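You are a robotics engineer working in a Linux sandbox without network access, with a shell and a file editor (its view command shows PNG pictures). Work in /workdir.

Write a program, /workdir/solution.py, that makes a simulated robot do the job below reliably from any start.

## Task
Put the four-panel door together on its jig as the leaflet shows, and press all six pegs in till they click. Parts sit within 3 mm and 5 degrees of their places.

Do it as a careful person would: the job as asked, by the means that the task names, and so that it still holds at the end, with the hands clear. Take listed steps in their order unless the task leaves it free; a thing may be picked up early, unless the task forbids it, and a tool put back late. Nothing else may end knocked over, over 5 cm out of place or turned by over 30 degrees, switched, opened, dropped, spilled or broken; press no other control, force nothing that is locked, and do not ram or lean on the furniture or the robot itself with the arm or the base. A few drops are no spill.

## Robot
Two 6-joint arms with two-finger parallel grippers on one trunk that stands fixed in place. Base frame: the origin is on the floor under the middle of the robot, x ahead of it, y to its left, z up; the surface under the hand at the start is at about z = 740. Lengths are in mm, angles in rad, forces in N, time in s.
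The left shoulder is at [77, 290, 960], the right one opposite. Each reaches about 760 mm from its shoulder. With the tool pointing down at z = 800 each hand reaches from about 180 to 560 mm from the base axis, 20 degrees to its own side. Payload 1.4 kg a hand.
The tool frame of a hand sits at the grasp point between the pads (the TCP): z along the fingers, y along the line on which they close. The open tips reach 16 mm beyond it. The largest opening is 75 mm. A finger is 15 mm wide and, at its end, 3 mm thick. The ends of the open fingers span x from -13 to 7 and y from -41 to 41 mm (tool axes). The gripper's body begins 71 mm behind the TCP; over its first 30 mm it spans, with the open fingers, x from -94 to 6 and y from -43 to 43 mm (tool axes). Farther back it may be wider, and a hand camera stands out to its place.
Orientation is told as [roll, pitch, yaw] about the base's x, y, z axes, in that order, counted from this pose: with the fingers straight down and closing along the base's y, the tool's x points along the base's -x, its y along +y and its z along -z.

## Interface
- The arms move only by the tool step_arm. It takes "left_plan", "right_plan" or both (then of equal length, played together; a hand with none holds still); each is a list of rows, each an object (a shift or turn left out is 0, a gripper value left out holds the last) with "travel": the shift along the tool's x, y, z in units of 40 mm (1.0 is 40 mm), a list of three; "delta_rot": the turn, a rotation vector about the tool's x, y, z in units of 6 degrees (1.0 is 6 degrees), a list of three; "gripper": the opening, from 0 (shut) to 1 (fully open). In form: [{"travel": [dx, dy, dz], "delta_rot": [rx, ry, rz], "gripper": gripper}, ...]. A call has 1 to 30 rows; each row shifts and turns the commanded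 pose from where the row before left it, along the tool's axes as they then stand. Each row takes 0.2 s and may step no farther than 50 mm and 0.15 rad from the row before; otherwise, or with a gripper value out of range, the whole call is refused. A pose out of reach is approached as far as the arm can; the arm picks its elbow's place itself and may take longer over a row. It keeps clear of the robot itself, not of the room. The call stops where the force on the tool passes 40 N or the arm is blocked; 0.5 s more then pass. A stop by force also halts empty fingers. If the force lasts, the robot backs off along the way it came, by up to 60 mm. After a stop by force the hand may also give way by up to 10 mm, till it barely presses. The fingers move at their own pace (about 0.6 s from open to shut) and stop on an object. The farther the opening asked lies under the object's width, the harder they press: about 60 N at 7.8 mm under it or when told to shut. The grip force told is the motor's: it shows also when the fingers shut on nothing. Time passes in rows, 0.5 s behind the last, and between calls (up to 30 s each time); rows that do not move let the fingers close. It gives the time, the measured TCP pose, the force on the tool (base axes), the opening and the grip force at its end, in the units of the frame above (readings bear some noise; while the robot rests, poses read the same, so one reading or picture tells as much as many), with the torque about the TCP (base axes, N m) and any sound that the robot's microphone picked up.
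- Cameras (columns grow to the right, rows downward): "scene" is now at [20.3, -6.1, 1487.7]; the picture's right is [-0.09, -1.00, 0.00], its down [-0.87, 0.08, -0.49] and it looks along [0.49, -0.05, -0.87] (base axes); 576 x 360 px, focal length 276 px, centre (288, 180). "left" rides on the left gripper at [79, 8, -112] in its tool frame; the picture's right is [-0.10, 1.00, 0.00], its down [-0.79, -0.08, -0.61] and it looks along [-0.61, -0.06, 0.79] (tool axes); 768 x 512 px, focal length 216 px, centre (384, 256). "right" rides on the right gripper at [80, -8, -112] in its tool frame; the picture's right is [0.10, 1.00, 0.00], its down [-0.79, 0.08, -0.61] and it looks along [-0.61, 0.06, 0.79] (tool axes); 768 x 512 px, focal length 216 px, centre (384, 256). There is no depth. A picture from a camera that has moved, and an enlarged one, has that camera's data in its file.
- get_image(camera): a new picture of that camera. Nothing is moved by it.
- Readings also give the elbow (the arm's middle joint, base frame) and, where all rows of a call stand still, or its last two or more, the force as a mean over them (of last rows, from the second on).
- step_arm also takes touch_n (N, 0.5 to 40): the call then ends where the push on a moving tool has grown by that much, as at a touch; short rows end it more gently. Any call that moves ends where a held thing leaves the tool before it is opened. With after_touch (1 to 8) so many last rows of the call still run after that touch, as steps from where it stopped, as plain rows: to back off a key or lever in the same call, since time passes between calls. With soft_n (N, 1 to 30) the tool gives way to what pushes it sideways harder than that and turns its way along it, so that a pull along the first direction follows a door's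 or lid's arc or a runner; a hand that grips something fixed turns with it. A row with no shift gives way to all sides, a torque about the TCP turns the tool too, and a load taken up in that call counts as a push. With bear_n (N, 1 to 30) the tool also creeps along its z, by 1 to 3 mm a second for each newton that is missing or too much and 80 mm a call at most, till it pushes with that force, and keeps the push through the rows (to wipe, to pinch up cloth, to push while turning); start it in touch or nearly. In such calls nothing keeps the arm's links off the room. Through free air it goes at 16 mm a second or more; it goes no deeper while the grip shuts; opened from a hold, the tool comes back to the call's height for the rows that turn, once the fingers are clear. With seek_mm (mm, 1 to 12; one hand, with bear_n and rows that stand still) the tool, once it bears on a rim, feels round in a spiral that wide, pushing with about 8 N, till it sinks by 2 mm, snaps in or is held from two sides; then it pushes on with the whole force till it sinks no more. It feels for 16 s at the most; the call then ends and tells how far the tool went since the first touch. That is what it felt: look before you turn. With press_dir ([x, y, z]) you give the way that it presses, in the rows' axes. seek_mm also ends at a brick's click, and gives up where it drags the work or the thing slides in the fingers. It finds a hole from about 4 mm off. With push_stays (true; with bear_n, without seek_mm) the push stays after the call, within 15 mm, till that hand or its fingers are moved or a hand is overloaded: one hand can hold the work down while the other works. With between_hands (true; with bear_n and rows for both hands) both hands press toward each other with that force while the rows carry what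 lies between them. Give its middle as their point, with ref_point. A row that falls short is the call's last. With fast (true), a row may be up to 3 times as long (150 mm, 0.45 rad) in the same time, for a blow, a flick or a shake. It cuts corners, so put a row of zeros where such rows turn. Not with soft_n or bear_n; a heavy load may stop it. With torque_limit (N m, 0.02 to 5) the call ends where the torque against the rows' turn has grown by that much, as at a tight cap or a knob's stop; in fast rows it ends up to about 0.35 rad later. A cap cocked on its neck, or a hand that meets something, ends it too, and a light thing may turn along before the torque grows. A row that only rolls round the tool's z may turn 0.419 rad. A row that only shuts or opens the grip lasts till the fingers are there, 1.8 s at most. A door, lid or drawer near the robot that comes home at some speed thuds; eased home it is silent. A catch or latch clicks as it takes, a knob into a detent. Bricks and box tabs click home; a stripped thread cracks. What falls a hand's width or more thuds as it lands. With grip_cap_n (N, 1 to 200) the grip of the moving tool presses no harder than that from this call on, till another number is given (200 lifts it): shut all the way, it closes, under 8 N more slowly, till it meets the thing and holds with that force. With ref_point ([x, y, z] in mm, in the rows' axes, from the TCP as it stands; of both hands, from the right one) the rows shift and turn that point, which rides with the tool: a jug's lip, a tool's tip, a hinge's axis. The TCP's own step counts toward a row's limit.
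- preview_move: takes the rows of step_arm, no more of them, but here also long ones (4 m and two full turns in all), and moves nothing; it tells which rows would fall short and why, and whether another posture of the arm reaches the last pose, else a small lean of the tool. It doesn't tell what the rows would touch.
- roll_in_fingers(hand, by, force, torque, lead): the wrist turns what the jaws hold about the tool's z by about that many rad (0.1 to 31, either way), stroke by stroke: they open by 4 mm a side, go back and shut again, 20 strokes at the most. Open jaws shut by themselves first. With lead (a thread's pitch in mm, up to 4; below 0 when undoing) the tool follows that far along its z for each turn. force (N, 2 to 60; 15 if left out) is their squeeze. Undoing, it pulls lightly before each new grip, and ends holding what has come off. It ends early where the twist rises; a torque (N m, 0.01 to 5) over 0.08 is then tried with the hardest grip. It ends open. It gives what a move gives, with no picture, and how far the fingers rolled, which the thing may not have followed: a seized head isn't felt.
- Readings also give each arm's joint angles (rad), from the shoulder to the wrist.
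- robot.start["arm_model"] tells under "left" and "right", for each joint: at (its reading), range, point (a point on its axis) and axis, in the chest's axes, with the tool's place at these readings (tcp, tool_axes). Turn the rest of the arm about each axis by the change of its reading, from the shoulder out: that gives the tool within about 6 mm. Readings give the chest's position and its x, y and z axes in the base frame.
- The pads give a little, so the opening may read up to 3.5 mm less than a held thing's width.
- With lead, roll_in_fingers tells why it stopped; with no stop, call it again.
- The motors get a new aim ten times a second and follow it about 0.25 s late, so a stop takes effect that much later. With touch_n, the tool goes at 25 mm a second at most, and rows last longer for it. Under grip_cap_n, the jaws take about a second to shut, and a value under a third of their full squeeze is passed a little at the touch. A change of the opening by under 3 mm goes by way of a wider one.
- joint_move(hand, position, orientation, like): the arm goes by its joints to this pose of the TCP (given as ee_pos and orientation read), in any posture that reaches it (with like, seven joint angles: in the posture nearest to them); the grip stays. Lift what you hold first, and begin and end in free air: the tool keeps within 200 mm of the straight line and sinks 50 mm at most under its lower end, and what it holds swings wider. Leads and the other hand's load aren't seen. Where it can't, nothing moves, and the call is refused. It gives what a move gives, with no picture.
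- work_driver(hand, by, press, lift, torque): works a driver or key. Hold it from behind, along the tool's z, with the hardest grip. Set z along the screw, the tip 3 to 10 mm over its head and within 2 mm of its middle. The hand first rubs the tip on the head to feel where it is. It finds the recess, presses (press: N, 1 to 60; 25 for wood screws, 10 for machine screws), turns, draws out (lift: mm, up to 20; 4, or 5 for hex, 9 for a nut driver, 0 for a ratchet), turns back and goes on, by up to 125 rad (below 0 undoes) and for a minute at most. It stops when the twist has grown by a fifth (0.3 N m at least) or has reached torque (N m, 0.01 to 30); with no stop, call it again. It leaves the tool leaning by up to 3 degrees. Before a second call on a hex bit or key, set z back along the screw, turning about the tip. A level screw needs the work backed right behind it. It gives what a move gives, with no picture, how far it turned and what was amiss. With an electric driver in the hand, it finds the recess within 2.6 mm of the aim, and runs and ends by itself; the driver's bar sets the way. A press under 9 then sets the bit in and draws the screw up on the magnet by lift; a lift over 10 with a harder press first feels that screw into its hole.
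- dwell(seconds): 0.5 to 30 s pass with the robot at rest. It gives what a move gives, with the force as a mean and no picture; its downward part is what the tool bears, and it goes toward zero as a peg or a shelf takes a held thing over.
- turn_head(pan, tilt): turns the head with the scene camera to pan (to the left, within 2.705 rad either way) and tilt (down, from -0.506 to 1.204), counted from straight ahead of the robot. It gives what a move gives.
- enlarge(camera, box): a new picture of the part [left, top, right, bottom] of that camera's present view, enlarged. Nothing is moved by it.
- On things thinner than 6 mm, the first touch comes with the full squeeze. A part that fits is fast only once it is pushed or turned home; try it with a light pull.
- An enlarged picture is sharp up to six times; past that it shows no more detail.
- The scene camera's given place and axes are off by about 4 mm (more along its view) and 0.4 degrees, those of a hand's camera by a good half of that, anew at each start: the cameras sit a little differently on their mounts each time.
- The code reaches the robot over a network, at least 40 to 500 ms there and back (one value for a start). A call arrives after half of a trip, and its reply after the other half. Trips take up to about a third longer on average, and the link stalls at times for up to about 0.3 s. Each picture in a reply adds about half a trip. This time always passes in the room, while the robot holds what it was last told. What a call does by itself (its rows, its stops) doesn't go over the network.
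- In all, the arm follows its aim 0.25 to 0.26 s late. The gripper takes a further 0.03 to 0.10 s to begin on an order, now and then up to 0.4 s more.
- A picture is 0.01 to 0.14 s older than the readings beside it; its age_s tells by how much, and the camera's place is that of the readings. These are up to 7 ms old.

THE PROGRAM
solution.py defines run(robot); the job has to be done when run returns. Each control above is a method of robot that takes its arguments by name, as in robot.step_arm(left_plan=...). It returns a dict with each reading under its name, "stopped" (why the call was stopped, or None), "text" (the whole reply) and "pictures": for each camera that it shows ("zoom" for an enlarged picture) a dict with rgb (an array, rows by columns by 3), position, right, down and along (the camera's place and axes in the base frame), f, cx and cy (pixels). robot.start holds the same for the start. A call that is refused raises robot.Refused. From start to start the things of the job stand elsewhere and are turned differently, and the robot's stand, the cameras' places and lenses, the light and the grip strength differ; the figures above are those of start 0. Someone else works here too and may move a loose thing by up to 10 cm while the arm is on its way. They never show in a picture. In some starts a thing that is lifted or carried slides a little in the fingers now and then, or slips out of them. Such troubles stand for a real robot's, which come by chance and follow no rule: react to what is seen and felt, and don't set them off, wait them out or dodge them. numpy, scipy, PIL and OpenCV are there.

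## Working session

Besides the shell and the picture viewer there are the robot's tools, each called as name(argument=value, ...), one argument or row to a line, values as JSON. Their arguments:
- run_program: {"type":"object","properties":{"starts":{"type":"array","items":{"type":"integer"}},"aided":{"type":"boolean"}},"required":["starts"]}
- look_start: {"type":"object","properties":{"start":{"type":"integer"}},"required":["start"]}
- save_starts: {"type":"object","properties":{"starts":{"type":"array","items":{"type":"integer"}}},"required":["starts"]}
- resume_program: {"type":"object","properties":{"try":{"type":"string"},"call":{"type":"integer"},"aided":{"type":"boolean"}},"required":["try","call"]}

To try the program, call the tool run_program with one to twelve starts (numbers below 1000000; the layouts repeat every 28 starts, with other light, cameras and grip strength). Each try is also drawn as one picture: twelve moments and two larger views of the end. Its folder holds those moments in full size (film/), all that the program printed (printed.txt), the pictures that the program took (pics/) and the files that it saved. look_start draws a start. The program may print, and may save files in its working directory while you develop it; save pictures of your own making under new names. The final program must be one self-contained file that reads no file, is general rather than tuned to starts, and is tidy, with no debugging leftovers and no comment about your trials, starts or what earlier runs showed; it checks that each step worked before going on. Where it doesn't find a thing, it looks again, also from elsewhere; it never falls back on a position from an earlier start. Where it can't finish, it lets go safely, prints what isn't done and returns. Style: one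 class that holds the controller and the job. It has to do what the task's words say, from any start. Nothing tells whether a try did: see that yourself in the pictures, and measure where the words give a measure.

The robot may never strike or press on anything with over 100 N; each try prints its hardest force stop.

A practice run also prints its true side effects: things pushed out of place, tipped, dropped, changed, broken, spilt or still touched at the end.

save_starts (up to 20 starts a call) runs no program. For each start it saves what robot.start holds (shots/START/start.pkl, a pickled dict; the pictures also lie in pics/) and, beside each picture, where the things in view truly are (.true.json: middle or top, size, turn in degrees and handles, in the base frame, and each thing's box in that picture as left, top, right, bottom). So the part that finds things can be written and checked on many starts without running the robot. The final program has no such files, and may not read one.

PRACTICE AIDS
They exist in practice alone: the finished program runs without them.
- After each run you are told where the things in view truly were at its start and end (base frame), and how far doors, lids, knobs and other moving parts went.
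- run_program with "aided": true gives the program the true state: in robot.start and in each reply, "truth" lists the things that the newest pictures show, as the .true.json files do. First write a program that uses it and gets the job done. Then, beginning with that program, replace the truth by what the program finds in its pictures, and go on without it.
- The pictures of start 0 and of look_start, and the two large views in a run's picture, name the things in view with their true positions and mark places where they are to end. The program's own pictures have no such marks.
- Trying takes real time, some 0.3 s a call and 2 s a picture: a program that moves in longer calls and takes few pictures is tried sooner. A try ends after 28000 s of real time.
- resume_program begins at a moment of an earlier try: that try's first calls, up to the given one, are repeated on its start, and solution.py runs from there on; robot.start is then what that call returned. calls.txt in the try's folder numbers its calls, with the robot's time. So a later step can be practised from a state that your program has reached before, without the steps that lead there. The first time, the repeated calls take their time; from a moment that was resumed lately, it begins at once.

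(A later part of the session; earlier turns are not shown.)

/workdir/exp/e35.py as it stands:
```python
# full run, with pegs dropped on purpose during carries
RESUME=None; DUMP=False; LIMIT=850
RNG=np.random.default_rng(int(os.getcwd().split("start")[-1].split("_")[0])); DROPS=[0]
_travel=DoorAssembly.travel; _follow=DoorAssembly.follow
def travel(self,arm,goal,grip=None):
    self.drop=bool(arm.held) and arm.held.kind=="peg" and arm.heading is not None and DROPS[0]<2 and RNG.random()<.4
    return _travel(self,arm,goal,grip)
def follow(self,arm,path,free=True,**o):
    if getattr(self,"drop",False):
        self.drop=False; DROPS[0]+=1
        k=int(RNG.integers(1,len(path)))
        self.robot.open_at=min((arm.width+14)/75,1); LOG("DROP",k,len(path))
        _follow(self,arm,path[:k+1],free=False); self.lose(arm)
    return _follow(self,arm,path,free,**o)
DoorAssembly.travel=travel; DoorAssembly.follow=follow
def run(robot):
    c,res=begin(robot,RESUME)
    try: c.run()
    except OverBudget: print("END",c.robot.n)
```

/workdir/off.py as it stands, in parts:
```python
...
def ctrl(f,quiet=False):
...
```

```bash
cd /workdir; rm -rf src_048; cp -r src src_048; for d in runs/048_start*; do echo "== $d $(grep -c DROP $d/log.txt) drops"; grep -h "peg searched" $d/log.txt | sed 's/peg searched pe([^)]*)/found/' | cut -c1-100 | head -7; done; sed -n '/DROP/,$p' runs/048_start1074/log.txt | grep -v "look.* ok" | cut -c1-220 | head -70
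```

```text
== runs/048_start1066 1 drops
[499] found pe(6.8 -139.8 8.0 | -0.0 0.0 0.1) 45.0
== runs/048_start1068 2 drops
[472] found pe(-15.2 -195.7 15.2 | 0.0 0.0 -0.6) 52.0
[499] found pe(-68.8 -175.0 3.4 | 179.4 89.7 -13.0) 40.5
[526] found pe(-224.9 -181.9 3.5 | 179.3 88.9 120.6) 64.0
[553] found pe(-212.1 -198.2 -0.0 | 0.0 0.0 -0.6) 64.0
== runs/048_start1070 2 drops
[382] found pe(49.1 -2.7 26.1 | 0.0 0.0 0.1) 58.0
[415] found pe(7.1 155.2 3.4 | 179.3 88.6 -86.3) 63.0
[445] found pe(-201.8 -197.5 0.0 | 0.0 0.0 0.1) 64.0
== runs/048_start1072 1 drops
[556] found pe(-87.8 -169.6 0.0 | -0.0 0.0 -0.1) 64.0
== runs/048_start1073 2 drops
[449] found pe(9.5 111.9 15.8 | 0.0 0.0 0.1) 38.0
[614] found pe(-102.0 -91.6 22.6 | 4.2 75.5 -119.6) 30.0
[638] found pe(-232.1 -144.0 3.6 | 179.7 88.7 120.0) 64.0
[691] found pe(-223.8 -158.9 0.0 | 0.0 0.0 0.1) 64.0
== runs/048_start1074 1 drops
[476] found pe(9.6 -2.9 29.8 | -174.2 89.9 -77.3) 52.0
== runs/048_start1076 2 drops
[408] found pe(2.0 98.8 30.2 | 169.5 89.5 -97.8) 54.0
[432] found pe(-215.1 -165.2 0.0 | -0.0 0.0 0.2) 64.0
[592] found pe(22.7 -192.6 19.2 | 178.7 89.8 3.6) 43.5
[614] found pe(-223.0 -190.7 3.4 | 179.6 89.0 118.4) 64.0
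[638] found pe(-217.1 -165.1 0.0 | -0.0 0.0 0.2) 64.0
== runs/048_start1080 2 drops
[556] found pe(-110.5 -116.2 29.9 | 178.9 89.6 177.9) 57.0
[577] found pe(-213.5 -175.6 3.5 | -0.1 89.8 120.5) 64.0
[630] found pe(-226.5 -161.4 0.0 | 0.0 0.0 0.6) 64.0
[658] found pe(-116.6 -128.3 29.9 | -179.6 89.6 -165.9) 54.0
[686] found pe(-223.9 -159.6 -0.0 | 0.0 0.0 0.6) 59.0
== runs/048_start1082 2 drops
[615] found pe(7.7 -166.3 1.9 | -0.4 71.7 105.2) 43.5
[651] found pe(7.8 -170.2 2.6 | -1.6 71.8 105.3) 26.0
[676] found pe(-216.2 -192.1 3.4 | -177.1 89.9 -56.4) 64.0
[704] found pe(-223.6 -185.3 0.0 | 0.0 0.0 0.2) 64.0
[838] found pe(-64.2 -143.0 12.7 | -172.0 71.0 90.1) 54.0
== runs/048_start1086 2 drops
[500] found pe(34.5 -115.1 25.8 | 0.0 0.0 0.1) 63.0
[626] found pe(-40.2 6.2 29.5 | 177.4 90.0 73.0) 45.0
[657] found pe(-211.4 -201.0 0.0 | 0.0 0.0 0.1) 64.0
== runs/048_start1088 2 drops
[497] found pe(-6.8 -81.3 30.1 | 0.8 89.5 -74.5) 47.0
[521] found pe(-226.5 -164.9 0.0 | -0.0 0.0 0.3) 64.0
[557] found pe(2.9 -12.3 25.8 | 0.0 0.0 0.2) 64.0
[659] found pe(-114.9 -194.3 4.0 | 0.0 0.0 180.0) 41.0
== runs/048_start1090 2 drops
[427] found pe(25.5 -265.2 3.4 | 0.7 89.8 92.7) 64.0
[450] found pe(-201.2 -177.1 3.5 | -179.8 89.3 -59.3) 64.0
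[476] found pe(-212.1 -162.0 0.0 | 0.0 0.0 0.2) 64.0
[526] found pe(-6.2 -193.6 4.0 | 0.0 0.0 0.0) 42.0
[457] DROP 10 12
[458] lost pe(8.9 -0.9 51.5 | 0.0 0.0 34.8)
[458] SETBACK the peg slipped out of the right hand
[476] peg searched pe(8.9 -0.9 51.5 | 0.0 0.0 34.8) pe(9.6 -2.9 29.8 | -174.2 89.9 -77.3) 52.0
[476] stand up 5.2 left [-12.3   0.   29. ] [ 0.8  0.  -0.6] pe(9.6 -2.9 29.8 | -180.0 89.9 -83.1) [ 340. -120.  745.] [0. 0. 1.]
[484] SETBACK the fingers missed the peg
[495] stand up 5.9 left [-12.3   0.   29. ] [ 0.8  0.  -0.6] pe(13.2 -1.6 29.7 | -180.0 89.9 -84.0) [ 340. -120.  745.] [0. 0. 1.]
[503] SETBACK the fingers missed the peg
[514] stand up 6.6 left [-12.3   0.   29. ] [ 0.8  0.  -0.6] pe(13.9 -1.9 29.9 | 0.0 90.0 98.2) [ 340. -120.  745.] [0. 0. 1.]
[518] SETBACK the peg isn't where it was
[529] stand up 6.2 left [-12.3   0.   29. ] [ 0.8  0.  -0.6] pe(13.9 -1.9 29.9 | 0.0 90.0 98.2) [ 340. -120.  745.] [0. 0. 1.]
[535] TEXT time_s: 904.0 | left_ee_pos: [545.3, 77.4, 797.9] | left_orientation: [-0.005, 0.618, 1.768] | left_wrist_force: [1.0, 0.4, -0.5] | left_moment: [0.0, -0.03, -0.02] | left_gripper_width: 15.1 | left_grip_force
[537] SETBACK the fingers missed the peg
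[540] SETBACK the left arm was held up
[542] TEXT time_s: 916.6 | left_ee_pos: [274.2, 606.4, 1011.0] | left_orientation: [0.044, 0.012, -0.199] | left_wrist_force: [-1.8, -1.0, -0.8] | left_moment: [0.02, -0.01, 0.01] | left_gripper_width: 19.9 | left_grip_f
[542] SETBACK the left arm was held up
[544] TEXT time_s: 918.4 | left_ee_pos: [286.0, 622.6, 1003.8] | left_orientation: [0.056, 0.007, -0.203] | left_wrist_force: [-2.8, -2.7, -1.7] | left_moment: [0.06, -0.04, -0.01] | left_gripper_width: 30.0 | left_grip_
[544] SETBACK the left arm was held up
[546] TEXT time_s: 920.4 | left_ee_pos: [299.5, 639.0, 996.4] | left_orientation: [0.077, 0.002, -0.211] | left_wrist_force: [-1.5, -1.9, -1.7] | left_moment: [0.05, -0.06, 0.03] | left_gripper_width: 39.9 | left_grip_fo
[546] SETBACK the left arm was held up
[548] TEXT time_s: 922.2 | left_ee_pos: [310.4, 655.8, 988.6] | left_orientation: [0.098, -0.009, -0.215] | left_wrist_force: [0.7, -1.0, -0.3] | left_moment: [0.04, -0.07, 0.01] | left_gripper_width: 50.0 | left_grip_fo
[548] SETBACK the left arm was held up
[550] TEXT time_s: 924.0 | left_ee_pos: [317.5, 667.2, 983.8] | left_orientation: [0.115, -0.019, -0.212] | left_wrist_force: [-1.4, -2.9, -1.9] | left_moment: [0.09, -0.02, 0.06] | left_gripper_width: 59.8 | left_grip_f
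[550] SETBACK the left arm was held up
[552] TEXT time_s: 925.8 | left_ee_pos: [323.4, 676.4, 978.6] | left_orientation: [0.129, -0.023, -0.211] | left_wrist_force: [-2.6, -3.3, -2.2] | left_moment: [0.05, -0.09, -0.01] | left_gripper_width: 70.2 | left_grip_
[553] TEXT time_s: 926.7 | left_ee_pos: [332.4, 691.0, 965.3] | left_orientation: [0.143, -0.028, -0.217] | left_wrist_force: [-3.2, -3.2, -2.3] | left_moment: [0.07, -0.1, -0.03] | left_gripper_width: 70.2 | left_grip_f
[553] SETBACK the left arm was held up
[554] TEXT time_s: 927.9 | left_ee_pos: [334.4, 692.8, 966.2] | left_orientation: [0.152, -0.035, -0.218] | left_wrist_force: [-1.2, -2.1, -1.6] | left_mean force: [-0.11, -0.28, -0.08] | left_moment: [0.03, -0.03, -0.01
[555] TEXT time_s: 928.7 | left_ee_pos: [360.0, 717.8, 970.4] | left_orientation: [0.255, -0.087, -0.23] | left_wrist_force: [-3.2, -3.1, -2.0] | left_moment: [0.17, -0.12, 0.02] | left_gripper_width: 75.1 | left_grip_fo
[555] SETBACK the left arm was held up
[557] TEXT time_s: 930.4 | left_ee_pos: [370.1, 729.4, 964.7] | left_orientation: [0.289, -0.103, -0.243] | left_wrist_force: [-1.5, -2.0, -3.2] | left_moment: [0.17, -0.14, 0.03] | left_gripper_width: 75.1 | left_grip_f
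[566] stand up 14.1 left [-13.4  -1.5  17. ] [0.8 0.  0.6] pe(-4.1 29.6 34.8 | -180.0 86.1 112.3) [300.  97. 744.] [-0. -1.  0.]
[574] SETBACK the fingers missed the peg
[585] stand up 7.1 left [-12.3   0.   29. ] [ 0.8  0.  -0.6] pe(1.1 -0.3 31.0 | -180.0 88.0 -81.4) [ 340. -120.  745.] [0. 0. 1.]
[593] SETBACK the fingers missed the peg
[604] stand up inf left [-12.3   0.   29. ] [ 0.8  0.  -0.6] pe(4.1 -2.3 31.9 | 0.0 65.2 98.8) [ 340. -120.  745.] [0. 0. 1.]
[604] SETBACK a fallen peg can't be gripped
```

```bash
cd /workdir && awk '$1>=477 && $1<=484 || $1>=530 && $1<=546' runs/048_start1074/joints.txt | awk '{printf "%s %s %s | cmd", $1,$2,$3; for(i=4;i<=9;i++) printf " %.2f",$i; printf " | q"; for(i=10;i<=15;i++) printf " %.2f",$i; printf " | F"; for(i=16;i<=18;i++) printf " %.0f",$i; printf " | read"; for(i=22;i<=27;i++) printf " %.2f",$i; print ""}'; sed -n '536,543p' runs/048_start1074/calls.txt | cut -c1-400; python3 - <<'E'
from off import *
c=ctrl('runs/048_start1074/cp_01.pkl'); print(c.arms['left'].limits.round(2).tolist())
E
sed -n '/^\[476\]/,/^\[485\]/p' runs/048_start1074/log.txt | cut -c1-200; ls runs/048_start1074/v04[78]*.jpg runs/048_start1074/v053*.jpg
```

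```text
477 -1 0 | cmd 0.19 0.98 1.26 0.65 0.96 1.95 | q 0.19 0.96 1.25 0.66 0.98 1.94 | F -1 0 1 | read 0.19 0.96 1.25 0.66 0.98 1.94
479 -1 0 | cmd 0.20 1.05 1.27 0.55 0.95 1.96 | q 0.19 1.03 1.27 0.57 0.97 1.95 | F -0 1 0 | read 0.19 1.03 1.27 0.57 0.97 1.95
482 -1 0 | cmd 0.19 1.08 1.29 0.50 0.95 1.96 | q 0.19 1.04 1.27 0.54 0.96 1.96 | F -2 2 6 | read 0.19 1.04 1.27 0.54 0.96 1.96
483 -1 0 | cmd 0.19 1.08 1.29 0.50 0.95 1.96 | q 0.19 1.05 1.27 0.52 0.96 1.96 | F -1 1 4 | read 0.19 1.05 1.27 0.52 0.96 1.96
530 -1 0 | cmd 0.20 0.97 1.26 0.61 0.96 1.98 | q 0.20 0.95 1.29 0.61 0.97 1.97 | F -3 -0 1 | read 0.20 0.94 1.29 0.61 0.97 1.97
532 -1 0 | cmd 0.20 0.99 1.37 0.56 0.99 2.00 | q 0.20 0.97 1.37 0.56 0.98 2.00 | F -2 1 1 | read 0.20 0.97 1.37 0.56 0.98 2.00
535 -1 0 | cmd 0.26 0.86 1.60 0.24 1.13 2.29 | q 0.20 0.95 1.42 0.49 1.01 2.05 | F 1 0 -0 | read 0.20 0.95 1.42 0.50 1.01 2.05
536 -1 0 | cmd 0.26 0.86 1.60 0.24 1.13 2.29 | q 0.20 0.95 1.42 0.49 1.02 2.05 | F 1 -1 0 | read 0.20 0.95 1.42 0.49 1.02 2.05
538 -1 0 | cmd 0.26 0.86 1.60 0.24 1.13 2.29 | q 0.20 0.95 1.42 0.49 1.01 2.05 | F 1 -1 -1 | read 0.20 0.95 1.42 0.48 1.02 2.05
539 -1 0 | cmd 0.15 0.63 1.86 0.38 0.99 1.99 | q 0.07 0.78 1.57 0.74 0.94 1.69 | F 2 -1 -1 | read 0.07 0.78 1.58 0.74 0.94 1.69
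540 -1 0 | cmd -0.95 -0.02 1.76 1.36 1.60 -0.96 | q -0.85 0.47 1.15 1.51 1.60 -1.04 | F 1 1 1 | read -0.85 0.47 1.15 1.51 1.60 -1.04
541 -1 0 | cmd -0.95 -0.02 1.76 1.36 1.60 -0.96 | q -0.85 0.47 1.15 1.51 1.60 -1.04 | F 1 2 -0 | read -0.85 0.47 1.15 1.51 1.60 -1.04
542 -1 0 | cmd -0.81 0.13 1.47 1.53 1.59 -1.00 | q -0.84 0.47 1.12 1.52 1.60 -1.04 | F -2 -1 -1 | read -0.84 0.47 1.12 1.52 1.60 -1.04
543 -1 0 | cmd -0.81 0.13 1.47 1.53 1.59 -1.00 | q -0.84 0.47 1.12 1.52 1.60 -1.04 | F -0 0 -1 | read -0.84 0.47 1.12 1.52 1.60 -1.04
544 -1 0 | cmd -0.80 0.13 1.44 1.54 1.59 -1.00 | q -0.85 0.55 1.03 1.52 1.60 -1.05 | F -3 -3 -2 | read -0.85 0.55 1.03 1.52 1.61 -1.05
545 -1 0 | cmd -0.80 0.13 1.44 1.54 1.59 -1.00 | q -0.85 0.54 1.03 1.51 1.61 -1.05 | F 0 -0 0 | read -0.85 0.55 1.03 1.51 1.61 -1.05
546 -1 0 | cmd -0.81 0.19 1.39 1.51 1.59 -1.01 | q -0.85 0.62 0.94 1.51 1.61 -1.06 | F -2 -2 -2 | read -0.85 0.62 0.94 1.51 1.61 -1.06
536 905.0 s step_arm
537 905.1 s get_image
538 906.5 s step_arm
539 909.3 s step_arm
540 914.8 s step_arm
541 915.8 s step_arm
542 916.6 s step_arm
543 917.5 s step_arm
[[-2.58, 3.02], [-1.54, 2.06], [0.03, 3.05], [-1.54, 1.54], [0.03, 3.11], [-2.06, 2.06]]
[476] peg searched pe(8.9 -0.9 51.5 | 0.0 0.0 34.8) pe(9.6 -2.9 29.8 | -174.2 89.9 -77.3) 52.0
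[476] stand up 5.2 left [-12.3   0.   29. ] [ 0.8  0.  -0.6] pe(9.6 -2.9 29.8 | -180.0 89.9 -83.1) [ 340. -120.  745.] [0. 0. 1.]
[478] look left ok [1.3 0.9 0. ] [0.4 0.3 0.1] ji:300/316 ra:87/87 pe:20/22 pe:18/23 pe:22/23 pe:20/24 ra:45/52 mu:18/28 pa:27/28 mu:27/28 ra:33/36 pa:15/18 st:94/111 pe:58/64
[481] look left ok [ 0.6 -0.1  0.1] [0.  0.1 0.1] ji:319/403 ra:55/55 ra:66/70 mu:40/56 mu:37/38 pa:27/28 ra:28/43 pa:13/18 st:84/122 pe:79/128
[484] look left ok [1.1 1.5 0.6] [-0.1  0.1  0.2] ji:248/320 ra:56/56 ra:37/41 mu:18/30 mu:26/27 pa:13/14 ra:4/42 pa:5/17 st:99/126 pe:27/33
[484] SETBACK the fingers missed the peg
[495] stand up 5.9 left [-12.3   0.   29. ] [ 0.8  0.  -0.6] pe(13.2 -1.6 29.7 | -180.0 89.9 -84.0) [ 340. -120.  745.] [0. 0. 1.]
[497] look left ok [-0.   0.5 -0.3] [ 0.2  0.1 -0.1] ji:289/307 ra:117/118 pe:24/26 pe:22/28 pe:27/27 pe:28/28 ra:34/37 mu:19/30 mu:27/28 pa:9/13 ra:34/42 pa:15/18 st:97/119 pe:56/64
[500] look left ok [ 0.7  0.1 -0. ] [-0.  0. -0.] ji:324/406 ra:52/52 ra:68/72 mu:44/50 mu:36/37 pa:26/28 ra:21/42 pa:8/18 st:93/124 pe:65/128
[503] look left ok [-0.4 -0.3 -0.6] [ 0.  -0.1  0. ] ji:245/313 ra:30/30 ra:36/42 mu:18/30 mu:28/30 pa:11/12 ra:9/43 pa:6/12 st:96/127 pe:21/48
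[503] SETBACK the fingers missed the peg
[514] stand up 6.6 left [-12.3   0.   29. ] [ 0.8  0.  -0.6] pe(13.9 -1.9 29.9 | 0.0 90.0 98.2) [ 340. -120.  745.] [0. 0. 1.]
[516] look left ok [ 0.5 -0.2 -0. ] [ 0.1 -0.  -0. ] ji:277/294 ra:127/129 pe:32/37 pe:34/39 pe:36/39 pe:34/37 ra:47/56 mu:19/29 mu:27/28 ra:35/42 pa:14/17 st:100/115 pe:0/13
[518] look left ok [-0.  -0.   0.3] [-0.  -0.  -0.2] ji:276/302 ra:127/129 pe:45/49 pe:44/49 pe:47/49 pe:46/47 ra:47/54 mu:18/28 pa:13/18 mu:27/28 pa:12/13 ra:36/40 pa:12/18 st:89/103 pe:6/36
[518] SETBACK the peg isn't where it was
[529] stand up 6.2 left [-12.3   0.   29. ] [ 0.8  0.  -0.6] pe(13.9 -1.9 29.9 | 0.0 90.0 98.2) [ 340. -120.  745.] [0. 0. 1.]
[531] look left ok [ 0.7 -0.1  0.7] [ 0.1  0.  -0.1] ji:279/312 ra:127/129 pe:32/33 pe:29/34 pe:31/33 pe:32/32 ra:46/52 mu:17/27 mu:28/30 pa:19/23 ra:35/41 pa:14/18 st:90/106 pe:27/39
[534] look left ok [-0.2  0.4  0.1] [ 0.  -0.1  0.1] ji:343/459 ra:47/47 ra:66/72 mu:28/46 mu:39/42 pa:18/20 ra:7/38 pa:6/17 st:79/96 pe:60/100
[535] TEXT time_s: 904.0 | left_ee_pos: [545.3, 77.4, 797.9] | left_orientation: [-0.005, 0.618, 1.768] | left_wrist_force: [1.0, 0.4, -0.5] | left_moment: [0.0, -0.03, -0.02] | left_gripper_width: 15
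[537] look left ok [-0.4 -0.5 -1.1] [-0.1  0.1  0. ] ji:277/364 ra:27/27 ra:36/40 mu:19/29 mu:27/27 pa:23/23 ra:1/35 st:74/95 pe:21/45
[537] SETBACK the fingers missed the peg
[540] SETBACK the left arm was held up
[542] TEXT time_s: 916.6 | left_ee_pos: [274.2, 606.4, 1011.0] | left_orientation: [0.044, 0.012, -0.199] | left_wrist_force: [-1.8, -1.0, -0.8] | left_moment: [0.02, -0.01, 0.01] | left_gripper_width
[542] SETBACK the left arm was held up
[544] TEXT time_s: 918.4 | left_ee_pos: [286.0, 622.6, 1003.8] | left_orientation: [0.056, 0.007, -0.203] | left_wrist_force: [-2.8, -2.7, -1.7] | left_moment: [0.06, -0.04, -0.01] | left_gripper_widt
[544] SETBACK the left arm was held up
[546] TEXT time_s: 920.4 | left_ee_pos: [299.5, 639.0, 996.4] | left_orientation: [0.077, 0.002, -0.211] | left_wrist_force: [-1.5, -1.9, -1.7] | left_moment: [0.05, -0.06, 0.03] | left_gripper_width:
[546] SETBACK the left arm was held up
[548] TEXT time_s: 922.2 | left_ee_pos: [310.4, 655.8, 988.6] | left_orientation: [0.098, -0.009, -0.215] | left_wrist_force: [0.7, -1.0, -0.3] | left_moment: [0.04, -0.07, 0.01] | left_gripper_width:
[548] SETBACK the left arm was held up
[550] TEXT time_s: 924.0 | left_ee_pos: [317.5, 667.2, 983.8] | left_orientation: [0.115, -0.019, -0.212] | left_wrist_force: [-1.4, -2.9, -1.9] | left_moment: [0.09, -0.02, 0.06] | left_gripper_width
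[550] SETBACK the left arm was held up
[552] TEXT time_s: 925.8 | left_ee_pos: [323.4, 676.4, 978.6] | left_orientation: [0.129, -0.023, -0.211] | left_wrist_force: [-2.6, -3.3, -2.2] | left_moment: [0.05, -0.09, -0.01] | left_gripper_widt
[553] TEXT time_s: 926.7 | left_ee_pos: [332.4, 691.0, 965.3] | left_orientation: [0.143, -0.028, -0.217] | left_wrist_force: [-3.2, -3.2, -2.3] | left_moment: [0.07, -0.1, -0.03] | left_gripper_width
[553] SETBACK the left arm was held up
[554] TEXT time_s: 927.9 | left_ee_pos: [334.4, 692.8, 966.2] | left_orientation: [0.152, -0.035, -0.218] | left_wrist_force: [-1.2, -2.1, -1.6] | left_mean force: [-0.11, -0.28, -0.08] | left_moment:
[555] TEXT time_s: 928.7 | left_ee_pos: [360.0, 717.8, 970.4] | left_orientation: [0.255, -0.087, -0.23] | left_wrist_force: [-3.2, -3.1, -2.0] | left_moment: [0.17, -0.12, 0.02] | left_gripper_width:
[555] SETBACK the left arm was held up
[557] TEXT time_s: 930.4 | left_ee_pos: [370.1, 729.4, 964.7] | left_orientation: [0.289, -0.103, -0.243] | left_wrist_force: [-1.5, -2.0, -3.2] | left_moment: [0.17, -0.14, 0.03] | left_gripper_width
[566] stand up 14.1 left [-13.4  -1.5  17. ] [0.8 0.  0.6] pe(-4.1 29.6 34.8 | -180.0 86.1 112.3) [300.  97. 744.] [-0. -1.  0.]
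[568] look left ok [ 0.8 -0.8  1.2] [ 0.2 -0.1 -0.1] ji:234/260 ra:67/71 pe:32/37 pe:41/43 pe:43/43 pe:43/43 ra:12/12 ra:32/32 mu:37/48 pa:14/14 mu:46/46 pa:17/17 ra:31/32 pa:24/25 st:83/84 pe:54/64
[571] look left ok [-0.  -0.2 -0.1] [-0.  -0.2  0. ] ji:314/374 ra:51/54 pe:28/45 pe:82/86 pe:84/86 ra:22/22 ra:44/44 mu:37/38 pa:16/16 mu:40/40 pa:32/38 ra:40/42 pa:26/27 pa:46/48 st:97/107 pe:88/128
[574] look left ok [ 0.1 -0.2  0.1] [-0.  0.  0.] ji:181/216 pe:26/44 pe:37/41 pe:37/41 ra:20/21 ra:23/25 mu:22/23 mu:14/14 pa:16/35 ra:7/24 pa:18/43 pa:36/42 st:64/85 pe:50/64
[574] SETBACK the fingers missed the peg
[585] stand up 7.1 left [-12.3   0.   29. ] [ 0.8  0.  -0.6] pe(1.1 -0.3 31.0 | -180.0 88.0 -81.4) [ 340. -120.  745.] [0. 0. 1.]
[587] look left ok [-0.6 -0.2 -0.2] [-0.1 -0.1 -0.1] ji:300/340 ra:128/130 pe:45/47 pe:44/47 pe:38/39 pe:34/36 ra:36/36 mu:7/17 mu:26/26 ra:3/39 pa:9/18 st:74/93 pe:28/46
[590] look left ok [0.3 0.8 1.3] [0.  0.1 0.1] ji:341/466 ra:73/73 ra:64/68 mu:22/22 mu:40/41 ra:31/40 pa:11/18 st:81/99 pe:71/128
[593] look left ok [1.4 0.9 0.1] [-0.1  0.2  0.3] ji:210/266 ra:47/53 mu:17/21 mu:27/38 st:62/68 pe:32/57
[593] SETBACK the fingers missed the peg
[604] stand up inf left [-12.3   0.   29. ] [ 0.8  0.  -0.6] pe(4.1 -2.3 31.9 | 0.0 65.2 98.8) [ 340. -120.  745.] [0. 0. 1.]
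[604] SETBACK a fallen peg can't be gripped
runs/048_start1074/v0471_0.jpg
runs/048_start1074/v0475_0.jpg
runs/048_start1074/v0478_0.jpg
runs/048_start1074/v0481_0.jpg
runs/048_start1074/v0481_1.jpg
runs/048_start1074/v0484_0.jpg
runs/048_start1074/v0531_0.jpg
runs/048_start1074/v0534_0.jpg
runs/048_start1074/v0534_1.jpg
runs/048_start1074/v0537_0.jpg
```

```bash
cd /workdir && wc -l src/*.py && cat src/40_motion.py
```

```text
   256 src/00_head.py
    39 src/10_init.py
   254 src/20_vision.py
    38 src/30_kin.py
   183 src/40_motion.py
   125 src/50_look.py
   282 src/55_survey.py
    95 src/60_plan.py
   381 src/70_handle.py
   209 src/75_fetch.py
   208 src/80_pegs.py
   139 src/85_job.py
     2 src/90_run.py
  2211 total

    def error_basis(self, arm, read, travelled):
        """How the offsets of the tool, the joints and the base show at the TCP."""
        q = self.joints(arm, read)[0]
        J, R = self.jacobian(arm, q), read[:3, :3]
        basis = np.c_[block_diag(1.5 * R, .01 * R), JOINT_OFFSET * J, .015 * J[:, 1:4] * np.sin(np.cumsum(q[1:4])),
                      .002 * J * np.clip(arm.slack + (q - arm.q) / BACKLASH, -1, 1), np.diag(BASE_OFFSET)]
        return SimpleNamespace(q=q, basis=basis, local=.003 * J, travelled=travelled)

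    @staticmethod
    def error_covariance(points):
        """How the hand's errors at these points of its way go together."""
        basis, local = np.vstack([p.basis for p in points]), np.vstack([p.local for p in points])
        q, way = np.array([p.q for p in points]), np.array([p.travelled for p in points])
        alike = np.exp(-((q[:, None] - q) ** 2).sum(-1) / (2 * .5 ** 2))
        recent = np.exp(-abs(way[:, None] - way) / 200)
        K = basis @ basis.T + local @ local.T * np.kron(alike, np.ones((6, 6)))
        return K + np.kron(recent + .003 * np.eye(len(points)), np.diag([1, 1, .7, .004, .004, .004]) ** 2)

    def learn(self, arm, tool):
        """Take note of where a look found the TCP, and of the share of its error that is a shift of the whole arm."""
        arm.looks = arm.looks[-29:] + [self.error_basis(arm, arm.read, arm.travelled)]
        arm.looks[-1].error = twist(arm.read, tool)
        weights = np.linalg.solve(self.error_covariance(arm.looks), np.concatenate([p.error for p in arm.looks]))
        arm.shift = (BASE_OFFSET ** 2 * weights.reshape(-1, 6).sum(0))[:3]

    def hand_error(self, arm, read):
        """Mean and covariance of the twist from a read pose to the true one, learnt from the looks."""
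        ahead = np.linalg.norm(twist(arm.read, read) * LEVER)
        K = self.error_covariance(arm.looks + [self.error_basis(arm, read, arm.travelled + ahead)])
        if not arm.looks:
            return np.zeros(6), K
        gain = np.linalg.solve(K[:-6, :-6], K[:-6, -6:]).T
        return gain @ np.concatenate([p.error for p in arm.looks]), K[-6:, -6:] - gain @ K[:-6, -6:]

    def tool(self, arm):
        """Where the TCP truly is."""
        return moved(arm.read, self.hand_error(arm, arm.read)[0])

    def aim(self, arm, goal):
        """The pose to be read when the TCP is truly at the goal."""
        read = goal
        for _ in range(3):
            read = moved(goal, -self.hand_error(arm, read)[0])
        return read

    # ---------------------------------------------------------------- moving

    def play(self, arm, poses, grip=None, **options):
        """Send commanded poses, a row each, rounded as the robot rounds them. Returns the reply of the last call."""
        rows, last = [], arm.command
        for T in poses:
            start, change = last, twist(last, T)
            count = int(max(np.linalg.norm(change[:3]) / 48, np.linalg.norm(change[3:]) / .145)) + 1
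            for k in range(1, count + 1):
                step = twist(np.eye(4), inv(last) @ moved(start, change * k / count))
                shift, degrees = np.round(step[:3], 1), np.round(np.degrees(step[3:]), 2)
                rows.append({"travel": (shift / 40).tolist(), "delta_rot": (degrees / 6).tolist()})
                last = last @ pose(shift, np.radians(degrees))
        if grip is not None:
            rows[0]["gripper"] = float(np.clip(grip / 75, 0, 1))
        for k in range(0, len(rows), 30):
            reply = self.note(self.robot.step_arm(**{arm.name + "_plan": rows[k:k + 30]}, **options))
            if reply["stopped"]:
                arm.command = arm.read.copy()
                if arm.held and "left the tool" in reply["stopped"]:
                    self.lose(arm)
                return reply
        arm.command = last
        return reply

    def forget(self, part):
        """Give up what is known of a thing, so that it is searched for."""
        self.things = self.without(part)
        (self.lost_pegs if part.kind == "peg" else self.lost).append(part)

    def lose(self, arm):
        """Take note that a thing is no longer between the fingers."""
        part, arm.held = arm.held, None
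        part.pose = self.tool(arm) @ arm.grasp
        self.trace("lost", part)
        self.forget(part)
        raise Setback("the %s slipped out of the %s hand" % (part.kind, arm.name))

    @staticmethod
    def burden(q):
        """How much the joints' lag is scaled in a posture: the shoulder's grows as the arm reaches out."""
        return np.array([1, max(np.sin(np.cumsum(q[1:4]) - (0, KINK, 0)) @ (.88, .5, .13), .5), 1, 1, 1, 1])

    def follow(self, arm, path, free=True, **options):
        """Lead the joints along a path, ahead of their friction. In free air their lag is learnt."""
        rest, poses, joint = arm.q, [], np.arange(6)
        for q in path:
            turns = abs(q - rest) > LEAST_TURN
            arm.way, rest = np.where(turns, q > rest, arm.way), np.where(turns, q, rest)
            poses.append(self.forward(arm, q + arm.lag[arm.way, joint] * self.burden(q)))
        far, arm.parked = abs(rest - arm.q) > .01, False
        reply = self.play(arm, poses, **options)
        miss = np.linalg.norm(twist(arm.read, self.forward(arm, path[-1])) * LEVER)
        if reply["stopped"] or miss > (45 if free else 75):
            raise Setback("the %s arm was held up" % arm.name)
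        self.trace("follow", arm, path, free, far)
        if free and miss < 20:
            arm.lag[arm.way, joint] += .4 * far * (path[-1] - arm.q) / self.burden(arm.q)
            arm.lag = np.clip(arm.lag, LAG - .018, LAG + .018)
        return reply

    def line(self, arm, start, end, stride):
        """Joint angles along the straight line between two read poses, easing in at the end."""
        change = twist(start, end)
        length = np.linalg.norm(change * LEVER * (1, 1, 1, 2, 2, 2))
        shares = np.linspace(0, 1, int(length / stride) + 2)[1:]
        if length * shares[0] > 8:
            shares = np.insert(shares, -1, 1 - 3 / length)
        return [self.joints(arm, moved(start, change * share))[0] for share in shares]

    def glide(self, arm, *goals, stride=20, **options):
        """Move in straight lines through true poses."""
        stops = [arm.read] + [self.aim(arm, goal) for goal in goals]
        return self.follow(arm, [q for a, b in zip(stops, stops[1:]) for q in self.line(arm, a, b, stride)], **options)

    def settle(self, arm, goal, within=1.0, tries=4):
        """Nudge the TCP till it rests at a true pose, unless something seems to hold it back."""
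        target = self.aim(arm, goal)
        for _ in range(tries):
            miss = twist(arm.read, target)
            if not within < np.linalg.norm(miss * LEVER) < (10 if np.linalg.norm(arm.force) > 5 else 20):
                break
            self.play(arm, [moved(arm.command, miss)])

    def bearing(self, arm, goal, force, point):
        """The pose to aim for so that the springy joints, held back at the goal, bear on a point with this force."""
        J = self.jacobian(arm, arm.q)
        return moved(goal, J @ (J.T @ np.r_[force, np.cross(point - goal[:3, 3], force)] / STIFFNESS))

    def press(self, arm, force):
        """Bear straight down with this force, by the joints' own springiness."""
        q = arm.q - force * self.jacobian(arm, arm.q)[2] / STIFFNESS
        return self.play(arm, [self.forward(arm, q + .7 * arm.lag[(q > arm.q).astype(int), np.arange(6)])] * 2)

    def cruising(self, arm, T):
        """The pose lifted till the hand and what it holds pass over everything on the table."""
        load = np.zeros((1, 3))
        if arm.held:
            load = apply(T @ inv(arm.read) @ self.tool(arm) @ arm.grasp, SHAPES[arm.held.kind].corners) - T[:3, 3]
        hangs = (np.maximum(np.hypot(load[:, 0], load[:, 1]) - 100, 0) / 10 - load[:, 2]).max()
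        return self.raised(arm, T, CRUISE_Z + max(hangs - 25, 0))

    def raised(self, arm, T, z):
        """The pose lifted to a height, drawn toward the arm's base where it would be out of reach."""
        T = moved(T, [0, 0, max(z - T[2, 3], 0)])
        inward = unit((arm.base - T[:3, 3]) * (1, 1, 0))
        options = [moved(T, inward * d) for d in range(0, 90, 6)]
        return max(options, key=lambda option: min(self.joints(arm, option)[1], .06))

    def above(self, arm, goal, height):
        """A true pose within reach, so much higher than the goal."""
        read = self.aim(arm, goal)
        return moved(goal, self.raised(arm, read, read[2, 3] + height)[:3, 3] - read[:3, 3])

    def travel(self, arm, goal, grip=None):
        """Go to a true pose over everything that lies on the table."""
        target = self.aim(arm, goal)
        up, over = self.cruising(arm, arm.read), self.cruising(arm, target)
        a, b = self.joints(arm, up)[0], self.joints(arm, over)[0]
        count = int(max(abs(b - a) / (.07, .08, .1, .1, .1, .13))) + 1
        swing = [self.forward(arm, a + (b - a) * k / count) for k in range(1, count + 1)]
        path = (self.line(arm, arm.read, up, 25) + [self.joints(arm, self.cruising(arm, T))[0] for T in swing]
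                + self.line(arm, over, target, 20))
        return self.follow(arm, path, grip=grip)

    def set_grip(self, arm, width, **options):
        return self.play(arm, [arm.command], grip=width, **options)

    def park(self, arm):
        """Move a hand out of the head's view. What it holds stays low over the table."""
        if arm.held:
            inward = np.clip(arm.side * self.jig.pose[1, 3] - 50, 0, 60)
            beside = grasp_pose(300, arm.side * (inward - 500), arm.side * (.1 + inward / 300), .8)
            self.travel(arm, moved(beside, (0, 0, CRUISE_Z - 20)))
        else:
            self.travel(arm, pose((190, -arm.side * 520, 1000)) @ DOWN)
        arm.parked = True
```

```bash
cd /workdir && cat src/80_pegs.py
```

```text
    # ---------------------------------------------------------------- pegs

    def peg_stances(self, arm, point, peg):
        """For each tilt of the fingers, the least cost of holding the peg at a point, and the heading for it."""
        headings = np.arctan2(*(point - arm.base)[1::-1]) + np.arange(-1, 1.1, .25)
        poses = np.array([flat(*point, yaw) @ peg_grasp(tilt) for tilt in PEG_TILTS for yaw in headings])
        room = np.minimum(self.room(arm, poses), self.room(arm, flat(0, 0, 22) @ poses))
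        gap = self.clearance(poses, 22, peg)
        cost = np.where((room > .04) & (gap > 1), .15 / np.clip(room, .01, .3) + 2 / np.clip(gap, 1, 6), np.inf)
        cost = cost.reshape(len(PEG_TILTS), -1) + (headings - headings.mean()) ** 2
        return cost.min(1), headings[cost.argmin(1)]

    def peg_route(self, mouth):
        """The best arm, peg and grasp for a hole, with the headings at the peg and at the hole.

        A peg that is in the hole already comes first, and those in the rack come last.
        """
        routes = []
        for arm, peg in itertools.product(self.arms.values(), self.loose("peg")):
            here, take = self.peg_stances(arm, peg.pose[:3, 3], peg)
            there, leave = self.peg_stances(arm, mouth - (0, 0, HOLE_DEPTH), peg)
            cost = here + there + 4 * (PEG_TILTS - .25) ** 2 + .2 * arm.parked - arm.side * peg.pose[0, 3] / 1000
            cost += 50 * (np.linalg.norm(peg.pose[:2, 3] - mouth[:2]) > 8) + 50 * any(peg is t for t in self.racked())
            k = cost.argmin()
            routes.append((cost[k], arm, peg, peg_grasp(PEG_TILTS[k]), take[k], leave[k]))
        if not routes or not np.isfinite(min(r[0] for r in routes)):
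            raise Setback("no peg can be brought to the hole")
        return min(routes, key=lambda r: r[0])[1:]

    def draw_peg(self, arm, peg, grasp, opening=22):
        """Grip a peg and draw it out, unless the squeeze has made it click."""
        self.use(arm)
        self.travel(arm, self.above(arm, peg.pose @ grasp, 50), grip=opening)
        self.sight(arm, peg)
        self.glide(arm, self.above(arm, peg.pose @ grasp, 18))
        self.sight(arm, peg, around=apply(peg.pose, (0, 0, 22)))
        self.glide(arm, peg.pose @ grasp, stride=6, free=upright(peg))
        self.settle(arm, peg.pose @ grasp, 1.8, 6)
        self.clicked = False
        self.set_grip(arm, 0, grip_cap_n=45)
        tool = self.look(arm)
        if tool is None or not 4 < arm.width < 9:
            raise Setback("the fingers missed the peg")
        arm.held, arm.grasp, arm.origin = peg, inv(tool) @ peg.pose, peg.pose
        arm.grasp[1, 3] -= apply(arm.grasp, (0, 0, PEG_LENGTH - 4))[1]
        peg.rides, peg.fallen = True, False
        self.trace("peg grasp", inv(arm.grasp)[:3, 3] - grasp[:3, 3], arm.width)
        if not self.clicked:
            self.glide(arm, self.above(arm, moved(tool, 12 * upright(peg) * peg.pose[:3, 2]), 10), stride=4, free=False)

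    def peg_view(self, lost, x, y):
        """A hand's view from over a point of the jig, and how much each pixel looks like a peg that isn't known."""
        for arm in self.vantages(x, y, 90):
            if (tool := self.look(arm)) is not None:
                camera = tool @ arm.mount
                picture = self.picture(arm.name, self.robot.start["pictures"][arm.name], camera,
                                       (*lost.pose[:2, 3], TABLE_Z), (2, 1.4)[lost.searches % 2])
                peggy = self.likeness(picture, 1)[..., PEG].copy()
                for peg in (t for t in self.things if t.kind == "peg"):
                    ends = self.project(picture, camera, apply(peg.pose, [(0, 0, 12), (0, 0, PEG_LENGTH - 3)]))
                    width = 12 * picture["f"] / np.linalg.norm(peg.pose[:3, 3] - camera[:3, 3])
                    cv2.line(peggy, *ends.astype(int).tolist(), 0, int(width) + 1)
                return SimpleNamespace(picture=picture, camera=camera, peggy=peggy, hand=self.hand(arm, tool, False))

    def peg_guesses(self, views, around):
        """The likeliest poses of a peg round a point: standing or lying on what is there, or stuck in a socket or a hole."""
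        def peggy(points):
            return sum(self.sample(view.peggy, self.project(view.picture, view.camera, points)) for view in views)

        def grounded(points):
            points = points.reshape(-1, 3) * (1, 1, 0) + (0, 0, TABLE_Z)
            return np.c_[points[:, :2], self.ground(points, [t for t in self.things if t.kind != "peg"]) + PEG_RADIUS]

        steps, turns = np.arange(-200, 200, 2), flats(0, 0, 0, np.arange(24) * np.pi / 12)[:, :3, 0]
        feet = grounded(around + np.stack(np.meshgrid(steps, steps, 0), -1))
        feet = feet[np.argsort(-peggy(feet))[:400], None]
        heads = grounded(feet + 24 * turns).reshape(len(feet), -1, 3)
        axes = unit(np.concatenate([heads, feet + (0, 0, 24)], 1) - feet)
        middles, axes = (feet + 13 * axes).reshape(-1, 3), axes.reshape(-1, 3)
        line = middles[:, None] + axes[:, None] * np.linspace(-13, 13, 6)[:, None]
        score = peggy(line).mean(1) - sum(peggy(middles + end * axes) for end in (-23, 23)) / 6
        for view in views:
            aside = 7 * unit(np.cross(axes, middles - view.camera[:3, 3]))[:, None]
            score -= self.sample(view.peggy, self.project(view.picture, view.camera, [line - aside, line + aside])).mean((0, 2))
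        stuck = [flat(*self.mouth(hole) - (0, 0, depth)) for hole in self.empty(HOLES) for depth in (4, 10)]
        return [peg_pose(middles[k], axes[k]) for k in np.argsort(-score)[:25]] + stuck + list(self.rack.pose @ SOCKETS)

    def find_peg(self, lost):
        """Look from two sides for a peg about where it was lost."""
        x, y, _ = self.on_jig(lost) + self.random.uniform(-60, 60, 3) * bool(lost.searches)
        views = [self.peg_view(lost, min(x, -30), y + aside) for aside in (-70, 70)]
        self.trace("peg views", views, lost)
        best, most, lost.searches = None, 8, lost.searches + 1
        for T in self.peg_guesses(views, lost.pose[:3, 3]):
            peg, proofs = thing("peg", T), []
            peg.doubt = self.doubt_of(peg)
            for view in views * 2:
                self.fit([view.picture], view.camera, np.zeros((6, 6)), self.things + view.hand + [peg], [peg], (2,))
                proofs.append(peg.found - .5 * peg.shown)
            known = any(t.kind == "peg" and np.linalg.norm(twist(t.pose, peg.pose)[:2]) < 6 for t in self.things)
            if sum(proofs[2:]) > most and not known:
                best, most = peg, sum(proofs[2:])
        self.trace("peg searched", lost, best, most)
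        if best is None:
            raise Setback("a peg is lost from sight")
        best.doubt = best.doubt / 2
        return best

    def stand_up(self, peg):
        """Stand a lying peg before the rack. That takes a slanting grasp; if it has no room, the peg is laid there first."""
        lies = np.array([peg_pose(apply(peg.pose, (0, 0, PEG_LENGTH / 2)), end * peg.pose[:3, 2]) for end in (1, -1)])
        spots = self.free_spots(peg)
        awkward = 60 / self.gaps(spots[:, :3, 3], peg)
        awkward += np.linalg.norm(spots[:, :3, 3] - apply(self.jig.pose, (-174, -150, 0)), axis=1) / 100

        def cost(arm, poses, least):
            room, gap = self.room(arm, poses), self.clearance(poses, 15, peg, False)
            return np.where((room > .05) & (gap > least), .15 / np.clip(room, .01, .3) + 2 * np.maximum(3 - gap, 0), np.inf)

        routes = []
        for arm, (k, grasp) in itertools.product(self.arms.values(), enumerate(LYING_GRASPS)):
            places = spots @ (LYING if k else flat(0, 0, 5))
            here = cost(arm, lies @ grasp, -5.5) + 8 * bool(k) + self.random.uniform(0, 2, 2)
            there = cost(arm, places @ grasp, 0) + cost(arm, places @ LYING_GRASPS[0], 0) + awkward
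            routes.append((here.min() + there.min(), arm, lies[here.argmin()], grasp, places[there.argmin()]))
        least, arm, peg.pose, grasp, place = min(routes, key=lambda route: route[0])
        self.trace("stand up", round(float(least), 1), arm.name, grasp[:3, 3], grasp[:3, 2], peg, place[:3, 3], place[:3, 2])
        if not np.isfinite(least):
            self.forget(peg)
            raise Setback("a fallen peg can't be gripped")
        arm.heading = None
        self.draw_peg(arm, peg, grasp, 15)
        self.put_down(arm, place)
        self.forget(peg)

    def gather_pegs(self):
        """Find the pegs that were lost, and stand up those that lie."""
        for _ in range(6):
            while self.lost_pegs:
                self.things.append(self.find_peg(self.lost_pegs[-1]))
                self.lost_pegs.pop()
            lying = [peg for peg in self.loose("peg") if not upright(peg)]
            if not lying:
                return
            self.stand_up(lying[0])
        raise Setback("a peg doesn't stay upright")

    def mouth(self, hole):
        """The middle of a hole's rim."""
        if hole[1] > 0:
            return apply(self.jig.pose, (*hole[1:], DOOR_TOP))
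        return apply(self.stile().pose, (17 - HOLE_INSET, hole[2], THICK))

    def sink_peg(self, arm, hole, heading):
        """Feel the held peg into a hole and press it down till it clicks."""
        peg = arm.held

        def goal(x, y, z):
            return flat(*self.mouth(hole), heading) @ flat(x, y, z) @ inv(arm.grasp)

        def depth():
            self.look(arm, learn=False)
            self.trace("peg at", peg.pose[:3, 3] - self.mouth(hole), arm.force, self.stile())
            return self.mouth(hole)[2] - peg.pose[2, 3]

        self.use(arm)
        self.travel(arm, goal(0, 0, 20))
        self.sight(arm, peg, around=self.mouth(hole) + (0, 0, 22), zoom=4)
        self.trace("peg grasp", arm.grasp[:3, 3], arm.grasp[:3, 2], arm.width)
        for x, y in ((-.8, 0), (-2, 0), (0, 0), (-3.5, 0), (-5, 0), (-1, 2), (-1, -2), (2, 0)):
            self.glide(arm, goal(x, y, 5), stride=5, free=False)
            self.look(arm, [self.stile()] * (hole[1] < 0), around=self.mouth(hole))
            self.settle(arm, goal(x, y, 4), 1, 2)
            self.glide(arm, goal(x, y, -HOLE_DEPTH), stride=2.5, free=False)
            if depth() > 5:
                for force in (8, 12, 16, 20, 24):
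                    if self.clicked or self.press(arm, force)["stopped"]:
                        break
                    self.trace("pressed", force, arm.force)
                if self.clicked or depth() > 8:
                    return
        raise Setback("the peg doesn't find its hole")

    def set_peg(self, hole):
        """Bring a peg to a hole and press it till it clicks. One that stays silent, or pops, is gripped anew."""
        for _ in range(4):
            arm = next((arm for arm in self.arms.values() if arm.held), None)
            if arm is None:
                self.gather_pegs()
                arm, peg, grasp, take, arm.heading = self.peg_route(self.mouth(hole))
                self.trace("peg route", arm.name, peg.pose[:3, 3], grasp[:3, 2], take, arm.heading)
                peg.pose = peg.pose @ flat(0, 0, 0, take - yaw_of(peg.pose))
                self.draw_peg(arm, peg, grasp)
            peg = arm.held
            if not self.clicked or np.linalg.norm(peg.pose[:2, 3] - self.mouth(hole)[:2]) > 8:
                self.clicked = False
                self.sink_peg(arm, hole, arm.heading)
            self.play(arm, [arm.read])
            self.set_grip(arm, 18)
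            x, y, z = self.mouth(hole) - (0, 0, HOLE_DEPTH)
            peg.pose, peg.rides, arm.held = flat(x, y, z if self.clicked else max(z, peg.pose[2, 3])), False, None
            self.glide(arm, self.above(arm, self.tool(arm), 25), stride=6, free=False)
            if self.clicked:
                peg.placed = hole
                return
            self.trace("NO CLICK")
        raise Setback("the peg doesn't click")
```

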